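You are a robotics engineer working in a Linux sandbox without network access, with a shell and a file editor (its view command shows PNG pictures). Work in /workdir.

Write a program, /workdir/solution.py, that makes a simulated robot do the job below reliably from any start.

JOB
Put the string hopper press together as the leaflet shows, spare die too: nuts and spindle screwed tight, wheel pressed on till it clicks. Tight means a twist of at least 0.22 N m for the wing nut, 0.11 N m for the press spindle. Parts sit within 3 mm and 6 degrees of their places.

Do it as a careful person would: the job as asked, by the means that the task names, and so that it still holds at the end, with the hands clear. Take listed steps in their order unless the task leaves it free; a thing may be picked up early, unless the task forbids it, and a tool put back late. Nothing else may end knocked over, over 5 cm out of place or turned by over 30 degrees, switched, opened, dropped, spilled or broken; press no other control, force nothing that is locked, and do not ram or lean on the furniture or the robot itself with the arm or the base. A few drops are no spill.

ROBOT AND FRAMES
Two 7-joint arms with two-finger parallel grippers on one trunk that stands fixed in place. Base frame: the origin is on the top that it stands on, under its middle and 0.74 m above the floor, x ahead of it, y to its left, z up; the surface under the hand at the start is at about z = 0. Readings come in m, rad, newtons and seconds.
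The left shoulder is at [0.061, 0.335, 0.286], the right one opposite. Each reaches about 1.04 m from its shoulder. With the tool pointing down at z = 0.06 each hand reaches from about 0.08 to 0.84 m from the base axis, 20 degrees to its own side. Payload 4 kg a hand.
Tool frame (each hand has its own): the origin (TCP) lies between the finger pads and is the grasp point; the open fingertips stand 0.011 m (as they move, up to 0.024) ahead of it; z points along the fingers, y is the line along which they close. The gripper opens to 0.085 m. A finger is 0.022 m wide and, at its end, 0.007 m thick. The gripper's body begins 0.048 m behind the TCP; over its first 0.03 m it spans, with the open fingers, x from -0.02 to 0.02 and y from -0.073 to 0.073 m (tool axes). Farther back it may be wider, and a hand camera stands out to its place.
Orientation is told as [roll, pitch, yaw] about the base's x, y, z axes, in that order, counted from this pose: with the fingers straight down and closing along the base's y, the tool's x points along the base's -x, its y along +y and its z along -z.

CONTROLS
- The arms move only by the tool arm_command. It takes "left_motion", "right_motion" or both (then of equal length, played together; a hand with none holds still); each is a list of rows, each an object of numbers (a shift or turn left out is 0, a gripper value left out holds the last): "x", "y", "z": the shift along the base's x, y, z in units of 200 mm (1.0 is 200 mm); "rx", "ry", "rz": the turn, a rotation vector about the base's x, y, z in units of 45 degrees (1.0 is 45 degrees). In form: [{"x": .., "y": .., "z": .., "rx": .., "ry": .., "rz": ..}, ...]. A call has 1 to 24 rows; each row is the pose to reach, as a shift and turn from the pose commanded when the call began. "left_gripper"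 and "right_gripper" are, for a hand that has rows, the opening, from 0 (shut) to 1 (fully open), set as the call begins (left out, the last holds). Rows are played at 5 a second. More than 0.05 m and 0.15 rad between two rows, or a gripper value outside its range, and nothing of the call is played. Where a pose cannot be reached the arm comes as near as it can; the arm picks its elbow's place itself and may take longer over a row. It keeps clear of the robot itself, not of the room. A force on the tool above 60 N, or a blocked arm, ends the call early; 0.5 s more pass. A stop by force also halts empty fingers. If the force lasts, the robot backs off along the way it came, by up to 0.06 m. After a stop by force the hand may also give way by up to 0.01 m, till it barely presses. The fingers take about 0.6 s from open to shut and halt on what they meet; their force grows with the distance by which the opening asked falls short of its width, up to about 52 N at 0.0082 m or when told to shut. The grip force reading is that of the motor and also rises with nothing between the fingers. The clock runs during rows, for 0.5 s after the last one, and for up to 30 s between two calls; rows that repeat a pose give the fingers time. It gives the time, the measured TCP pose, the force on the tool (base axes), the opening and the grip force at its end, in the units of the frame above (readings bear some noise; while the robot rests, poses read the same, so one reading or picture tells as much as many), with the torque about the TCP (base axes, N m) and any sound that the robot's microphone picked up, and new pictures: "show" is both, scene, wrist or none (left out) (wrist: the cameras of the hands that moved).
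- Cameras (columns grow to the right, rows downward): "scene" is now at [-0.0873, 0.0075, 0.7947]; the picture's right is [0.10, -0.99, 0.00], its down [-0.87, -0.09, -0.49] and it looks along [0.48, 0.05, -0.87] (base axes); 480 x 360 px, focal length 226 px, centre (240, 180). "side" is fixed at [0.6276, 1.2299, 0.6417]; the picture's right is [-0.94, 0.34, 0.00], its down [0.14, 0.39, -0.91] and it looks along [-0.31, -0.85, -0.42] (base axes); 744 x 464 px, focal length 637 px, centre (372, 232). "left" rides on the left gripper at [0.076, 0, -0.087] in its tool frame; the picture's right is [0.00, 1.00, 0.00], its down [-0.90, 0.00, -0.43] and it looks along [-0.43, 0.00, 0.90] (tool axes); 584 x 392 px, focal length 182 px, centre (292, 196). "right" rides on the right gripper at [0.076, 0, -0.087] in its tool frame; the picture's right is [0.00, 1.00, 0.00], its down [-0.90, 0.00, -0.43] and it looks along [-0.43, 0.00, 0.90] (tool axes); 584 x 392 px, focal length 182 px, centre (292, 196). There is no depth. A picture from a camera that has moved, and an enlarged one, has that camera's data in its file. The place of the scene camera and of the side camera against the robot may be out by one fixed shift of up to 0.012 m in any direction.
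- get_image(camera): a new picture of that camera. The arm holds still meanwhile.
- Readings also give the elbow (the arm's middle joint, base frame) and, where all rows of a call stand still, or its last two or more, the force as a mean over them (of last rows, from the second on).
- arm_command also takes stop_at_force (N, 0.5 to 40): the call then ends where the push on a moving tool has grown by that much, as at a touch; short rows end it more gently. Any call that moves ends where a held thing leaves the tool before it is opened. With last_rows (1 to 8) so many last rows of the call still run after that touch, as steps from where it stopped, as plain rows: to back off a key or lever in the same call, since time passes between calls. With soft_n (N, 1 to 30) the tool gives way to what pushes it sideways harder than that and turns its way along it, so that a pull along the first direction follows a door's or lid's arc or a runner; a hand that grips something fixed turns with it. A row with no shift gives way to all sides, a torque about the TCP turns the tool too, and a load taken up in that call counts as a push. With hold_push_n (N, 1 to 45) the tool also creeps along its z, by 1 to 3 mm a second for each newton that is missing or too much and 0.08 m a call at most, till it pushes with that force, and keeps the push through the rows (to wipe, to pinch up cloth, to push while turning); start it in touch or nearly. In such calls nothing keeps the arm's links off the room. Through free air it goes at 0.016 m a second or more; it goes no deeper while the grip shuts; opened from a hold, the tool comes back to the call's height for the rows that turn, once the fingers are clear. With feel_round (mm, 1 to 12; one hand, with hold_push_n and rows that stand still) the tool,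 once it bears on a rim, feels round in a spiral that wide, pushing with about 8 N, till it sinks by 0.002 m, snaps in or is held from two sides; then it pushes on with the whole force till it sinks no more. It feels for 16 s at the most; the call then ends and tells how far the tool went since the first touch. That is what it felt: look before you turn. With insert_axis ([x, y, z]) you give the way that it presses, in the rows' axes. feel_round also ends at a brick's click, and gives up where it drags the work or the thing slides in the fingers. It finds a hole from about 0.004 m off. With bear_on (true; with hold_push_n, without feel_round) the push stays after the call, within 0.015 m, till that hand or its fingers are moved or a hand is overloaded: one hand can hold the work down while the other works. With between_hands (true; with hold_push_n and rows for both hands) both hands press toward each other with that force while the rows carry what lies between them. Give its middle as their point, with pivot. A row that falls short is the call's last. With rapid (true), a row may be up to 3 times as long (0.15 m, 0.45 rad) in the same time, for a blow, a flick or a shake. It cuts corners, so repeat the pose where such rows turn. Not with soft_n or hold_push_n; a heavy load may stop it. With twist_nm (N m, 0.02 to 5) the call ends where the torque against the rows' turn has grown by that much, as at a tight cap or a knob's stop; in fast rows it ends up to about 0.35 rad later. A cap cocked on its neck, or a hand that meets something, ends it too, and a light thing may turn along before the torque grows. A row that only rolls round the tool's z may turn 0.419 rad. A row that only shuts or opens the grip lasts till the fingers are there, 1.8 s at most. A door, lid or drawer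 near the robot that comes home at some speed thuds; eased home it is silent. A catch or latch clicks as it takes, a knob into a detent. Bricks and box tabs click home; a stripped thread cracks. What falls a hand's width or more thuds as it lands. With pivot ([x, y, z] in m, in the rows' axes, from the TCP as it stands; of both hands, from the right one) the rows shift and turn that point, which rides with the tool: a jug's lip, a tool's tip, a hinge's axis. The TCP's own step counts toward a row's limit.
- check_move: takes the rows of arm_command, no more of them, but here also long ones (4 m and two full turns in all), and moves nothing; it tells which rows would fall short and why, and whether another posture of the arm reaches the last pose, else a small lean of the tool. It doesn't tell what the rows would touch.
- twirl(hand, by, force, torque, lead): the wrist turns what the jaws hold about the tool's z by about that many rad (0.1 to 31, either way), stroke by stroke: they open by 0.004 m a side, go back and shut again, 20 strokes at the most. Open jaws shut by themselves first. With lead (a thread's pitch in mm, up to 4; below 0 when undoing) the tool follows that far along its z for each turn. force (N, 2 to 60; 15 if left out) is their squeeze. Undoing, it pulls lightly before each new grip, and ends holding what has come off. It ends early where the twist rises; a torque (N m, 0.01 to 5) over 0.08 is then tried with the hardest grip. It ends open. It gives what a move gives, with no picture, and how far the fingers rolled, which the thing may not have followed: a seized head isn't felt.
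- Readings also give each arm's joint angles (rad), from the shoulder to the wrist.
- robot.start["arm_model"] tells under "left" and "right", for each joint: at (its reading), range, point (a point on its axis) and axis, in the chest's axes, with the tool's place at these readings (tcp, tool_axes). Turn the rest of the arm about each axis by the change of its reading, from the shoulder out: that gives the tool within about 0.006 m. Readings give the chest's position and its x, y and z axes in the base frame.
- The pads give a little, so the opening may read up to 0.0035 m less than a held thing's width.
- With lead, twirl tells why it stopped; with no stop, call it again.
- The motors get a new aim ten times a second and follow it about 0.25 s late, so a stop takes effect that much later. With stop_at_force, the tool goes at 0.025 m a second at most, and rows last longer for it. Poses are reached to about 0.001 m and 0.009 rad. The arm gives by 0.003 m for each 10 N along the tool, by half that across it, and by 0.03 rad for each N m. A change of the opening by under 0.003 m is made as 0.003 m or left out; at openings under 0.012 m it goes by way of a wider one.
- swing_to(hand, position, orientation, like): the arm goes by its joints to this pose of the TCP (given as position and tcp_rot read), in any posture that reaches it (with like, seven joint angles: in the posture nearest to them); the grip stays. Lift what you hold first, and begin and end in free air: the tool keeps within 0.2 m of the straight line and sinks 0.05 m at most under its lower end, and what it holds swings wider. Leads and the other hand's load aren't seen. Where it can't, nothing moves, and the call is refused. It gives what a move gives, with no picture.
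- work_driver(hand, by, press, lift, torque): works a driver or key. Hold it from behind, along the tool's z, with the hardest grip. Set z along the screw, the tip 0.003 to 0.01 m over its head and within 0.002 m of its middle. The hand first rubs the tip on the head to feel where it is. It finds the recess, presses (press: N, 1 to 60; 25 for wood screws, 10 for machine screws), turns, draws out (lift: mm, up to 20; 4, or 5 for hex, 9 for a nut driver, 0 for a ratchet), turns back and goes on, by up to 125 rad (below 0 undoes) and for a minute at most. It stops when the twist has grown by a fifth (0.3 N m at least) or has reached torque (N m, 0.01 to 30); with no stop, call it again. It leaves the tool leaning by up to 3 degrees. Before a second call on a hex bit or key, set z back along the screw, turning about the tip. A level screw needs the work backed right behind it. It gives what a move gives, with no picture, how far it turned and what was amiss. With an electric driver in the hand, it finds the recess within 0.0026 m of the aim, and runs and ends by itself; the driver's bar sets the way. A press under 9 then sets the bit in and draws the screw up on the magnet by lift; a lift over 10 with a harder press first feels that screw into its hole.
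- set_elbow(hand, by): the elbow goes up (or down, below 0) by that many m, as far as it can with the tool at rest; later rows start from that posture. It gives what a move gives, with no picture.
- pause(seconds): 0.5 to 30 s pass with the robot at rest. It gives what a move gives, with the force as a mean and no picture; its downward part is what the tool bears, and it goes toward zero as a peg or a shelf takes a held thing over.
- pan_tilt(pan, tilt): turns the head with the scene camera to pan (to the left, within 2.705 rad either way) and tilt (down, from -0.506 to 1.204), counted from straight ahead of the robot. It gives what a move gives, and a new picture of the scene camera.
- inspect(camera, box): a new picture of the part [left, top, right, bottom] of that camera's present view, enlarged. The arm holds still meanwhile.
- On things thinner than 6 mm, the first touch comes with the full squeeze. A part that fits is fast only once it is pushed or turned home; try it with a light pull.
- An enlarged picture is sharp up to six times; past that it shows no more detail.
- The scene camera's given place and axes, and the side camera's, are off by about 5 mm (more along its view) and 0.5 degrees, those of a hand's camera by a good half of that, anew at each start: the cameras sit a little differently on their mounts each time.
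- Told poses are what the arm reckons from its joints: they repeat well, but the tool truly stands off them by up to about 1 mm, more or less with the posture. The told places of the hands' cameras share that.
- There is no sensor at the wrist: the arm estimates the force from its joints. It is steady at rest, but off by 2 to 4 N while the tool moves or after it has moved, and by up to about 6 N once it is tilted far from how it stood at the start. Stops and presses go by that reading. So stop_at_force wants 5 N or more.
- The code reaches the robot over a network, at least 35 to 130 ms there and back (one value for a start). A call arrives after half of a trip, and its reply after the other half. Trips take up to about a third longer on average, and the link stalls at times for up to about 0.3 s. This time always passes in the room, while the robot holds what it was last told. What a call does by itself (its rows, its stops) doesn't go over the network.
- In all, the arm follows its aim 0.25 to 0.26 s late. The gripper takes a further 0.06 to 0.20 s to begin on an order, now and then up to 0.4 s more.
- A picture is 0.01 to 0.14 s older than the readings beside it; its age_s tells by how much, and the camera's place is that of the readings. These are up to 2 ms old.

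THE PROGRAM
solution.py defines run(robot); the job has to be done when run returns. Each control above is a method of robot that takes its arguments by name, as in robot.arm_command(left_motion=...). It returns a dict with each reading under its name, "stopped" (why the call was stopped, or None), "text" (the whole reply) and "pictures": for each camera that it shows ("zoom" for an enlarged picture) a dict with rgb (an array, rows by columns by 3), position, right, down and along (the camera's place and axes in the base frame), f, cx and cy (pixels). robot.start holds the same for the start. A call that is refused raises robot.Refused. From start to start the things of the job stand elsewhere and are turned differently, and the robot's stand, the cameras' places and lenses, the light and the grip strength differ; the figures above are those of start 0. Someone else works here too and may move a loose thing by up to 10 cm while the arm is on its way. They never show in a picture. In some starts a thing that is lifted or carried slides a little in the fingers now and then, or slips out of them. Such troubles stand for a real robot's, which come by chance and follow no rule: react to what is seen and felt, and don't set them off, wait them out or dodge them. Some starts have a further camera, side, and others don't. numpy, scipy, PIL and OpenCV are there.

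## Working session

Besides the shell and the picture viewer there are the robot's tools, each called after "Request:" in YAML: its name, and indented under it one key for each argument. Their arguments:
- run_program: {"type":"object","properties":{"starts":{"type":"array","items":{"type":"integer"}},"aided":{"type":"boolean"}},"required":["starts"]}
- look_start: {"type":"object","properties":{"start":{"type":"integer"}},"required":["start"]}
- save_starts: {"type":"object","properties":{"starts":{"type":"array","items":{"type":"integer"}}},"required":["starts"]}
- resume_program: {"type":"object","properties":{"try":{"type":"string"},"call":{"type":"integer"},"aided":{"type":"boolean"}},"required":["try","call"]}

Start 0 reads:
time_s: 0.0
left_position: [0.4407, 0.1317, 0.262]
left_tcp_rot: [0.0, 0.0, 0.002]
left_force: [0.0, 0.0, 0.0]
left_ft_torque: [0.0, 0.0, 0.0]
left_opening: 0.0853
left_finger_force: 0.1
left_joint angles: [0.11, 0.377, -0.517, 1.595, 0.195, 1.22, 2.477]
left_elbow: [0.2118, 0.319, 0.678]
right_position: [0.3787, -0.2608, 0.3657]
right_tcp_rot: [0.003, 0.002, -0.002]
right_force: [0.0, 0.0, 0.0]
right_ft_torque: [0.0, 0.0, 0.0]
right_opening: 0.0853
right_finger_force: 0.0
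right_joint angles: [2.096, -0.494, 1.302, 1.665, 0.471, 1.611, 2.334]
right_elbow: [0.166, -0.4929, 0.6591]
chest position: [-0.0001, 0.0, 0.2859]
chest axes: [[1.0, 0.0, 0.0], [0.0, 1.0, 0.0], [0.0, 0.0, 1.0]]
head pan, tilt: [0.103, 1.065]
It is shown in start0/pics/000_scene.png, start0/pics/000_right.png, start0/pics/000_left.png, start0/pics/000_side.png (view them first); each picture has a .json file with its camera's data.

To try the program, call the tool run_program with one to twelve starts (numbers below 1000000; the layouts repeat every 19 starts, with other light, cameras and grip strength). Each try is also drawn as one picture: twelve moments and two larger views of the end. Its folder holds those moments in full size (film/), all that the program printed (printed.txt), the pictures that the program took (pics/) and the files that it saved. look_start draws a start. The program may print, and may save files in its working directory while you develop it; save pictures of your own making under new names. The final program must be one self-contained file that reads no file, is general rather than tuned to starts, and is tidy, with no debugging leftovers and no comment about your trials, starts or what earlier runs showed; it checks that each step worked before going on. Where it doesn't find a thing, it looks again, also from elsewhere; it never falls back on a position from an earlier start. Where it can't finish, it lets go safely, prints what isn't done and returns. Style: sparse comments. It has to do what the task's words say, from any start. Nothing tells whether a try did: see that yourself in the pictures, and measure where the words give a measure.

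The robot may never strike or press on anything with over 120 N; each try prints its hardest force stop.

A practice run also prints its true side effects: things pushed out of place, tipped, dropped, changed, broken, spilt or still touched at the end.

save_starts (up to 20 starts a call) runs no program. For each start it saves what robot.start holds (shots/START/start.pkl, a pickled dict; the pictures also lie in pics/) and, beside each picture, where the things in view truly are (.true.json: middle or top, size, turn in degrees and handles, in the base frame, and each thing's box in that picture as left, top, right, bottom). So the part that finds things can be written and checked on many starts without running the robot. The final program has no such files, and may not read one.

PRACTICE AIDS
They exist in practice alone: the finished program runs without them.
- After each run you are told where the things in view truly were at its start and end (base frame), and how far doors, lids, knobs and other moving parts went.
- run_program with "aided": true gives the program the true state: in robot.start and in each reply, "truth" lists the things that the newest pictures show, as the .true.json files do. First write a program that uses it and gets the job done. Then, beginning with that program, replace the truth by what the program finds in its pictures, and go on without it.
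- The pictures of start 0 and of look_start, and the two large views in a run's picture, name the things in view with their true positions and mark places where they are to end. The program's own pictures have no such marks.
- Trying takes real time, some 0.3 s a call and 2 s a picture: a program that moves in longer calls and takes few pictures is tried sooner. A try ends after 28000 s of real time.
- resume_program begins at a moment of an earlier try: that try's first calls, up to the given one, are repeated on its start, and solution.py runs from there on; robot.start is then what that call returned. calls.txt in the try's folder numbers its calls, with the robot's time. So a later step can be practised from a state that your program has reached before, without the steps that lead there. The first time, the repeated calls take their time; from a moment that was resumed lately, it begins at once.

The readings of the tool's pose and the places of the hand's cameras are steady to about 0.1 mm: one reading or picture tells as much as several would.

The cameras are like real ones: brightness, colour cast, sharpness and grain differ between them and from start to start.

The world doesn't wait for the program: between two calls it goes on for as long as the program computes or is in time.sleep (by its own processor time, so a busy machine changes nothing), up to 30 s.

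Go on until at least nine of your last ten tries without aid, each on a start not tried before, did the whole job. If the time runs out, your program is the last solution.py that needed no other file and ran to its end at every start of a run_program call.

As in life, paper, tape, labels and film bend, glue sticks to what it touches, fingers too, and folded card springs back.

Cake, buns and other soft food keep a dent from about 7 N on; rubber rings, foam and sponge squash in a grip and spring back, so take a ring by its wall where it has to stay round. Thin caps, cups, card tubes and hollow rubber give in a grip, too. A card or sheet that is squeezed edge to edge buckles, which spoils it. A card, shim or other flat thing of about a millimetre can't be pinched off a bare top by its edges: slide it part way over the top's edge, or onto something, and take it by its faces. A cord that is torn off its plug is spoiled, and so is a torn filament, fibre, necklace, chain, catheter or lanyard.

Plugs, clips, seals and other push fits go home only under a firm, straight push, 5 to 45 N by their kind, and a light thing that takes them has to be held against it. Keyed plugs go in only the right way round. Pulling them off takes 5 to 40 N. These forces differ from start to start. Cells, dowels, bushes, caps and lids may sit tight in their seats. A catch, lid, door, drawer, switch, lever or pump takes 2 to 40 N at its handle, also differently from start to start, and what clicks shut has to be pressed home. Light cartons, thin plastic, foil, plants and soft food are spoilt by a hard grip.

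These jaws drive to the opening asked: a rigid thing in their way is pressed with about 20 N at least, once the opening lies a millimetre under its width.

```bash
cd /workdir; ls -laR . | head -50; for f in start0/pics/*.json; do echo $f; cat $f; echo; done; nproc; free -g; python3 -c "import cv2, numpy, scipy; print(cv2.__version__, numpy.__version__, scipy.__version__)"
```

```text
.:
total 16
drwxr-xr-x  4 agent agent 4096 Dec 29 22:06 .
drwxr-xr-x 22 root  root  4096 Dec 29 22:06 ..
drwxr-xr-x  2 agent agent 4096 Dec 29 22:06 pics
drwxr-xr-x  3 agent agent 4096 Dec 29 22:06 start0

./pics:
total 8
drwxr-xr-x 2 agent agent 4096 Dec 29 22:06 .
drwxr-xr-x 4 agent agent 4096 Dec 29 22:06 ..

./start0:
total 12
drwxr-xr-x 3 agent agent 4096 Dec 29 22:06 .
drwxr-xr-x 4 agent agent 4096 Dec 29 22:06 ..
drwxr-xr-x 2 agent agent 4096 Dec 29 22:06 pics

./start0/pics:
total 1480
drwxr-xr-x 2 agent agent   4096 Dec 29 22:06 .
drwxr-xr-x 3 agent agent   4096 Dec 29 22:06 ..
-rw-r--r-- 1 agent agent    195 Jan  1  1970 000_left.json
-rw-r--r-- 1 agent agent 328863 Jan  1  1970 000_left.png
-rw-r--r-- 1 agent agent    194 Jan  1  1970 000_right.json
-rw-r--r-- 1 agent agent 361491 Jan  1  1970 000_right.png
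-rw-r--r-- 1 agent agent    199 Jan  1  1970 000_scene.json
-rw-r--r-- 1 agent agent 298727 Jan  1  1970 000_scene.png
-rw-r--r-- 1 agent agent    196 Jan  1  1970 000_side.json
-rw-r--r-- 1 agent agent 492947 Jan  1  1970 000_side.png
start0/pics/000_left.json
{"position": [0.3648, 0.1314, 0.3489], "right": [-0.0017, 1.0, 0.0004], "down": [0.9026, 0.0013, 0.4304], "along": [0.4304, 0.0011, -0.9026], "f": 182.5, "cx": 292.0, "cy": 196.0, "age_s": 0.048}
start0/pics/000_right.json
{"position": [0.3022, -0.2616, 0.453], "right": [0.0006, 1.0, 0.0045], "down": [0.9033, -0.0025, 0.429], "along": [0.4291, 0.0038, -0.9033], "f": 182.5, "cx": 292.0, "cy": 196.0, "age_s": 0.049}
start0/pics/000_scene.json
{"position": [-0.0873, 0.0075, 0.7947], "right": [0.1032, -0.9947, 0.0], "down": [-0.8697, -0.0903, -0.4853], "along": [0.4827, 0.0501, -0.8743], "f": 225.5, "cx": 240.0, "cy": 180.0, "age_s": 0.029}
start0/pics/000_side.json
{"position": [0.6276, 1.2299, 0.6417], "right": [-0.9394, 0.3428, 0.0], "down": [0.144, 0.3948, -0.9074], "along": [-0.311, -0.8524, -0.4203], "f": 637.4, "cx": 372.0, "cy": 232.0, "age_s": 0.077}
2
               total        used        free      shared  buff/cache   available
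Mem:               3           0           3           0           0           3
Swap:              0           0           0
4.12.0 2.3.5 1.16.1
```

View /workdir/start0/pics/000_scene.png

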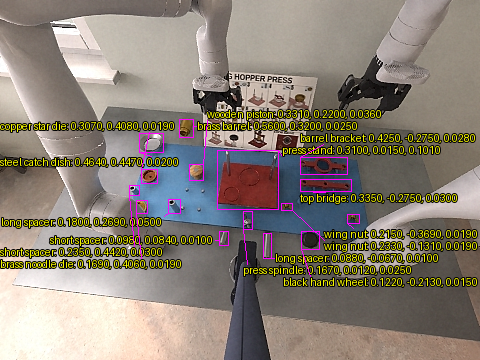

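View /workdir/start0/pics/000_right.png

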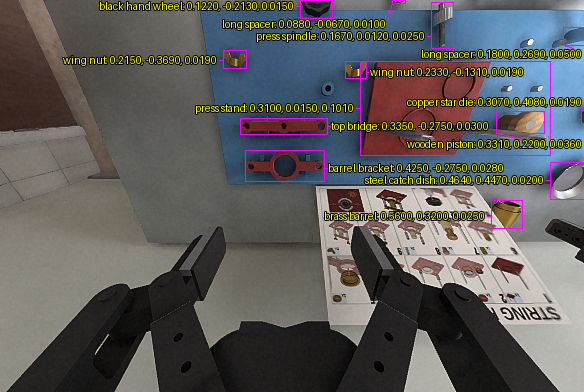

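View /workdir/start0/pics/000_left.png

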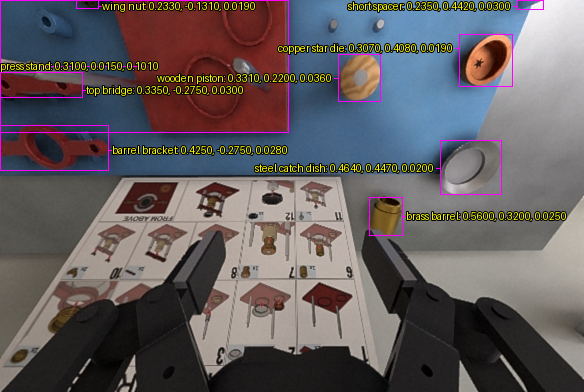

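View /workdir/start0/pics/000_side.png

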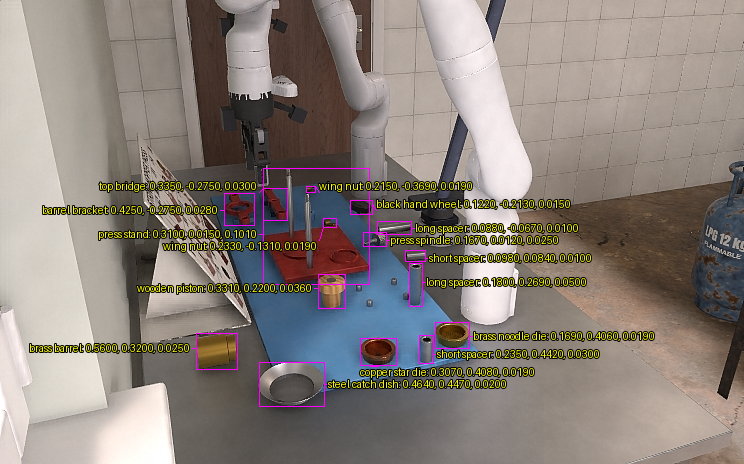

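Request:
save_starts:
  starts: [0,1,2,3,4,5,6,7,8,9,10,11,12,13,14,15,16,17,18]

```text
shots/0: start.pkl, pics/000_scene.true.json, pics/000_right.true.json, pics/000_left.true.json, pics/000_side.true.json
shots/1: start.pkl, pics/000_scene.true.json, pics/000_right.true.json, pics/000_left.true.json, pics/000_side.true.json
shots/2: start.pkl, pics/000_scene.true.json, pics/000_right.true.json, pics/000_left.true.json, pics/000_side.true.json
shots/3: start.pkl, pics/000_scene.true.json, pics/000_right.true.json, pics/000_left.true.json, pics/000_side.true.json
shots/4: start.pkl, pics/000_scene.true.json, pics/000_right.true.json, pics/000_left.true.json, pics/000_side.true.json
shots/5: start.pkl, pics/000_scene.true.json, pics/000_right.true.json, pics/000_left.true.json, pics/000_side.true.json
shots/6: start.pkl, pics/000_scene.true.json, pics/000_right.true.json, pics/000_left.true.json, pics/000_side.true.json
shots/7: start.pkl, pics/000_scene.true.json, pics/000_right.true.json, pics/000_left.true.json, pics/000_side.true.json
shots/8: start.pkl, pics/000_scene.true.json, pics/000_right.true.json, pics/000_left.true.json, pics/000_side.true.json
shots/9: start.pkl, pics/000_scene.true.json, pics/000_right.true.json, pics/000_left.true.json, pics/000_side.true.json
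shots/10: start.pkl, pics/000_scene.true.json, pics/000_right.true.json, pics/000_left.true.json, pics/000_side.true.json
shots/11: start.pkl, pics/000_scene.true.json, pics/000_right.true.json, pics/000_left.true.json, pics/000_side.true.json
shots/12: start.pkl, pics/000_scene.true.json, pics/000_right.true.json, pics/000_left.true.json, pics/000_side.true.json
shots/13: start.pkl, pics/000_scene.true.json, pics/000_right.true.json, pics/000_left.true.json, pics/000_side.true.json
shots/14: start.pkl, pics/000_scene.true.json, pics/000_right.true.json, pics/000_left.true.json, pics/000_side.true.json
shots/15: start.pkl, pics/000_scene.true.json, pics/000_right.true.json, pics/000_left.true.json, pics/000_side.true.json
shots/16: start.pkl, pics/000_scene.true.json, pics/000_right.true.json, pics/000_left.true.json, pics/000_side.true.json
shots/17: start.pkl, pics/000_scene.true.json, pics/000_right.true.json, pics/000_left.true.json, pics/000_side.true.json
shots/18: start.pkl, pics/000_scene.true.json, pics/000_right.true.json, pics/000_left.true.json, pics/000_side.true.json
```

Request:
look_start:
  start: 1

```text
time_s: 0.0
left_position: [0.452, 0.085, 0.2912]
left_tcp_rot: [0.0, -0.002, 0.002]
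left_force: [0.0, 0.0, 0.0]
left_ft_torque: [0.0, 0.0, 0.0]
left_opening: 0.0851
left_finger_force: 0.1
left_joint angles: [0.241, 0.428, -0.483, 1.419, 0.199, 1.344, 2.409]
left_elbow: [0.228, 0.2951, 0.67]
right_position: [0.4867, -0.3751, 0.2796]
right_tcp_rot: [0.0, 0.0, 0.002]
right_force: [0.0, 0.0, 0.0]
right_ft_torque: [0.0, 0.0, 0.0]
right_opening: 0.0851
right_finger_force: 0.1
right_joint angles: [0.635, 0.464, 1.124, 1.597, -0.426, 1.353, -2.599]
right_elbow: [0.221, -0.222, 0.6601]
chest position: [-0.0001, -0.0, 0.2858]
chest axes: [[1.0, 0.0004, 0.0], [-0.0004, 1.0, 0.0], [0.0, 0.0, 1.0]]
head pan, tilt: [-0.052, 1.051]
pictures: runs/002_start1/pics/000_scene.png, runs/002_start1/pics/000_right.png, runs/002_start1/pics/000_left.png, runs/002_start1/pics/000_side.png
```

```bash
cd /workdir; cat shots/0/pics/000_scene.true.json; echo; python3 -c "
import pickle
d=pickle.load(open('shots/0/start.pkl','rb'))
for k,v in d.items():
    if k=='pictures':
        for c,p in v.items(): print(c,{a:(b if a!='rgb' else b.shape) for a,b in p.items()})
    else: print(k,':',v)
"
```

```text
{"time_s": 0.0, "things": [{"name": "press stand", "centre": [0.31, 0.015, 0.101], "size": [0.22, 0.18, 0.182], "yaw": -90.0, "tilt": 0, "foot_top_z": [0.01, 0.192], "box": [217, 150, 278, 209]}, {"name": "steel catch dish", "centre": [0.464, 0.447, 0.02], "size": [0.1, 0.098, 0.02], "yaw": -99.0, "tilt": 0, "foot_top_z": [0.01, 0.03], "box": [139, 133, 163, 152]}, {"name": "short spacer", "centre": [0.098, 0.084, 0.01], "size": [0.022, 0.022, 0.04], "yaw": 82.0, "tilt": 90, "foot_top_z": [-0.004, 0.025], "box": [219, 231, 228, 245]}, {"name": "long spacer", "centre": [0.18, 0.269, 0.05], "size": [0.022, 0.022, 0.08], "yaw": 3.0, "tilt": 0, "foot_top_z": [0.01, 0.09], "box": [168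, 199, 180, 213]}, {"name": "short spacer", "centre": [0.235, 0.442, 0.03], "size": [0.022, 0.022, 0.04], "yaw": -13.0, "tilt": 0, "foot_top_z": [0.01, 0.05], "box": [129, 185, 139, 195]}, {"name": "long spacer", "centre": [0.088, -0.067, 0.01], "size": [0.022, 0.022, 0.08], "yaw": -91.0, "tilt": 90, "foot_top_z": [-0.004, 0.025], "box": [263, 233, 271, 258]}, {"name": "barrel bracket", "centre": [0.425, -0.275, 0.028], "size": [0.186, 0.072, 0.012], "yaw": -90.0, "tilt": 0, "foot_top_z": [0.022, 0.034], "box": [300, 157, 347, 174]}, {"name": "brass noodle die", "centre": [0.169, 0.406, 0.019], "size": [0.059, 0.059, 0.018], "yaw": 12.0, "tilt": 0, "foot_top_z": [0.01, 0.028], "box": [136, 200, 147, 213]}, {"name": "copper star die", "centre": [0.307, 0.408, 0.019], "size": [0.059, 0.059, 0.018], "yaw": -132.0, "tilt": 0, "foot_top_z": [0.01, 0.028], "box": [141, 169, 157, 183]}, {"name": "brass barrel", "centre": [0.56, 0.32, 0.025], "size": [0.051, 0.051, 0.062], "yaw": -92.0, "tilt": 90, "foot_top_z": [-0.011, 0.061], "box": [179, 119, 193, 137]}, {"name": "wooden piston", "centre": [0.331, 0.22, 0.036], "size": [0.051, 0.051, 0.052], "yaw": 171.0, "tilt": 0, "foot_top_z": [0.01, 0.062], "box": [189, 164, 203, 180]}, {"name": "top bridge", "centre": [0.335, -0.275, 0.03], "size": [0.186, 0.03, 0.016], "yaw": -90.0, "tilt": 0, "foot_top_z": [0.022, 0.038], "box": [300, 179, 351, 191]}, {"name": "wing nut", "centre": [0.215, -0.369, 0.019], "size": [0.042, 0.018, 0.023], "yaw": -102.0, "tilt": 90, "foot_top_z": [0.01, 0.028], "box": [347, 214, 359, 223]}, {"name": "wing nut", "centre": [0.233, -0.131, 0.019], "size": [0.042, 0.018, 0.023], "yaw": -81.0, "tilt": 90, "foot_top_z": [0.01, 0.028], "box": [281, 203, 292, 210]}, {"name": "press spindle", "centre": [0.167, 0.012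, 0.025], "size": [0.03, 0.03, 0.064], "yaw": 21.0, "tilt": 90, "foot_top_z": [0.01, 0.04], "box": [243, 211, 252, 229]}, {"name": "black hand wheel", "centre": [0.122, -0.213, 0.015], "size": [0.058, 0.058, 0.018], "yaw": 163.0, "tilt": 13, "foot_top_z": [-0.002, 0.032], "box": [301, 231, 319, 249]}]}
stopped : None
text : time_s: 0.0
left_position: [0.4407, 0.1317, 0.262]
left_tcp_rot: [0.0, 0.0, 0.002]
left_force: [0.0, 0.0, 0.0]
left_ft_torque: [0.0, 0.0, 0.0]
left_opening: 0.0853
left_finger_force: 0.1
left_joint angles: [0.11, 0.377, -0.517, 1.595, 0.195, 1.22, 2.477]
left_elbow: [0.2118, 0.319, 0.678]
right_position: [0.3787, -0.2608, 0.3657]
right_tcp_rot: [0.003, 0.002, -0.002]
right_force: [0.0, 0.0, 0.0]
right_ft_torque: [0.0, 0.0, 0.0]
right_opening: 0.0853
right_finger_force: 0.0
right_joint angles: [2.096, -0.494, 1.302, 1.665, 0.471, 1.611, 2.334]
right_elbow: [0.166, -0.4929, 0.6591]
chest position: [-0.0001, 0.0, 0.2859]
chest axes: [[1.0, 0.0, 0.0], [0.0, 1.0, 0.0], [0.0, 0.0, 1.0]]
head pan, tilt: [0.103, 1.065]
time_s : 0.0
left_position : [0.4407, 0.1317, 0.262]
left_tcp_rot : [0.0, 0.0, 0.002]
left_force : [0.0, 0.0, 0.0]
left_ft_torque : [0.0, 0.0, 0.0]
left_opening : 0.0853
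left_finger_force : 0.1
left_joint angles : [0.11, 0.377, -0.517, 1.595, 0.195, 1.22, 2.477]
left_elbow : [0.2118, 0.319, 0.678]
right_position : [0.3787, -0.2608, 0.3657]
right_tcp_rot : [0.003, 0.002, -0.002]
right_force : [0.0, 0.0, 0.0]
right_ft_torque : [0.0, 0.0, 0.0]
right_opening : 0.0853
right_finger_force : 0.0
right_joint angles : [2.096, -0.494, 1.302, 1.665, 0.471, 1.611, 2.334]
right_elbow : [0.166, -0.4929, 0.6591]
chest position : [-0.0001, 0.0, 0.2859]
chest axes : [[1.0, 0.0, 0.0], [0.0, 1.0, 0.0], [0.0, 0.0, 1.0]]
head pan, tilt : [0.103, 1.065]
scene {'position': array([-0.0873,  0.0075,  0.7947]), 'right': array([ 0.1032, -0.9947,  0.    ]), 'down': array([-0.8697, -0.0903, -0.4853]), 'along': array([ 0.4827,  0.0501, -0.8743]), 'f': 225.5, 'cx': 240.0, 'cy': 180.0, 'age_s': 0.029, 'rgb': (360, 480, 3)}
right {'position': array([ 0.3022, -0.2616,  0.453 ]), 'right': array([6.0e-04, 1.0e+00, 4.5e-03]), 'down': array([ 0.9033, -0.0025,  0.429 ]), 'along': array([ 0.4291,  0.0038, -0.9033]), 'f': 182.5, 'cx': 292.0, 'cy': 196.0, 'age_s': 0.049, 'rgb': (392, 584, 3)}
left {'position': array([0.3648, 0.1314, 0.3489]), 'right': array([-1.7e-03,  1.0e+00,  4.0e-04]), 'down': array([0.9026, 0.0013, 0.4304]), 'along': array([ 0.4304,  0.0011, -0.9026]), 'f': 182.5, 'cx': 292.0, 'cy': 196.0, 'age_s': 0.048, 'rgb': (392, 584, 3)}
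side {'position': array([0.6276, 1.2299, 0.6417]), 'right': array([-0.9394,  0.3428,  0.    ]), 'down': array([ 0.144 ,  0.3948, -0.9074]), 'along': array([-0.311 , -0.8524, -0.4203]), 'f': 637.4, 'cx': 372.0, 'cy': 232.0, 'age_s': 0.077, 'rgb': (464, 744, 3)}
arm_model : {'left': {'at': [0.11048, 0.37717, -0.51697, 1.59541, 0.19513, 1.22051, 2.4761], 'range': [[-3.05433, 3.05433], [-2.19911, 2.19911], [-3.05433, 3.05433], [0.03491, 2.53073], [-3.05433, 3.05433], [-2.04204, 2.04204], [-3.05433, 3.05433]], 'point': [[0.06, 0.33, -0.1283], [0.0606, 0.3353, 0.0], [0.1383, 0.3331, 0.1956], [0.2118, 0.3194, 0.3924], [0.3624, 0.1935, 0.3221], [0.4406, 0.132, 0.2857], [0.4406, 0.1318, 0.1183]], 'axis': [[0.0, 0.0, -1.0], [0.1103, 0.9939, 0.0], [0.366, -0.0406, 0.9297], [0.5527, 0.8133, -0.1821], [0.7395, -0.5793, -0.3429], [0.6167, 0.7872, 0.0001], [0.0002, -0.0001, -1.0]], 'slides': [False, False, False, False, False, False, False], 'tcp': [0.4406, 0.1318, -0.0238], 'tool_axes': [[-1.0, -0.001, -0.0002], [-0.001, 1.0, -0.0001], [0.0002, -0.0001, -1.0]]}, 'right': {'at': [2.09649, -0.49393, 1.30289, 1.66557, 0.47159, 1.61059, 2.33368], 'range': [[-3.05433, 3.05433], [-2.19911, 2.19911], [-3.05433, 3.05433], [0.03491, 2.53073], [-3.05433, 3.05433], [-2.04204, 2.04204], [-3.05433, 3.05433]], 'point': [[0.06, -0.33, -0.1283], [0.0646, -0.3273, 0.0], [0.1202, -0.4104, 0.1853], [0.1661, -0.4928, 0.3734], [0.306, -0.3386, 0.385], [0.3791, -0.2621, 0.3894], [0.3787, -0.2613, 0.222]], 'axis': [[0.0, 0.0, 1.0], [-0.8649, -0.5019, 0.0], [-0.2379, 0.41, -0.8805], [-0.6552, 0.6015, 0.4571], [-0.6913, -0.7214, -0.0415], [-0.7221, 0.6918, 0.0037], [0.0014, -0.0038, 1.0]], 'slides': [False, False, False, False, False, False, False], 'tcp': [0.3786, -0.2607, 0.0799], 'tool_axes': [[-1.0, 0.001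, 0.0014], [0.001, 1.0, 0.0038], [-0.0014, 0.0038, -1.0]]}}
```

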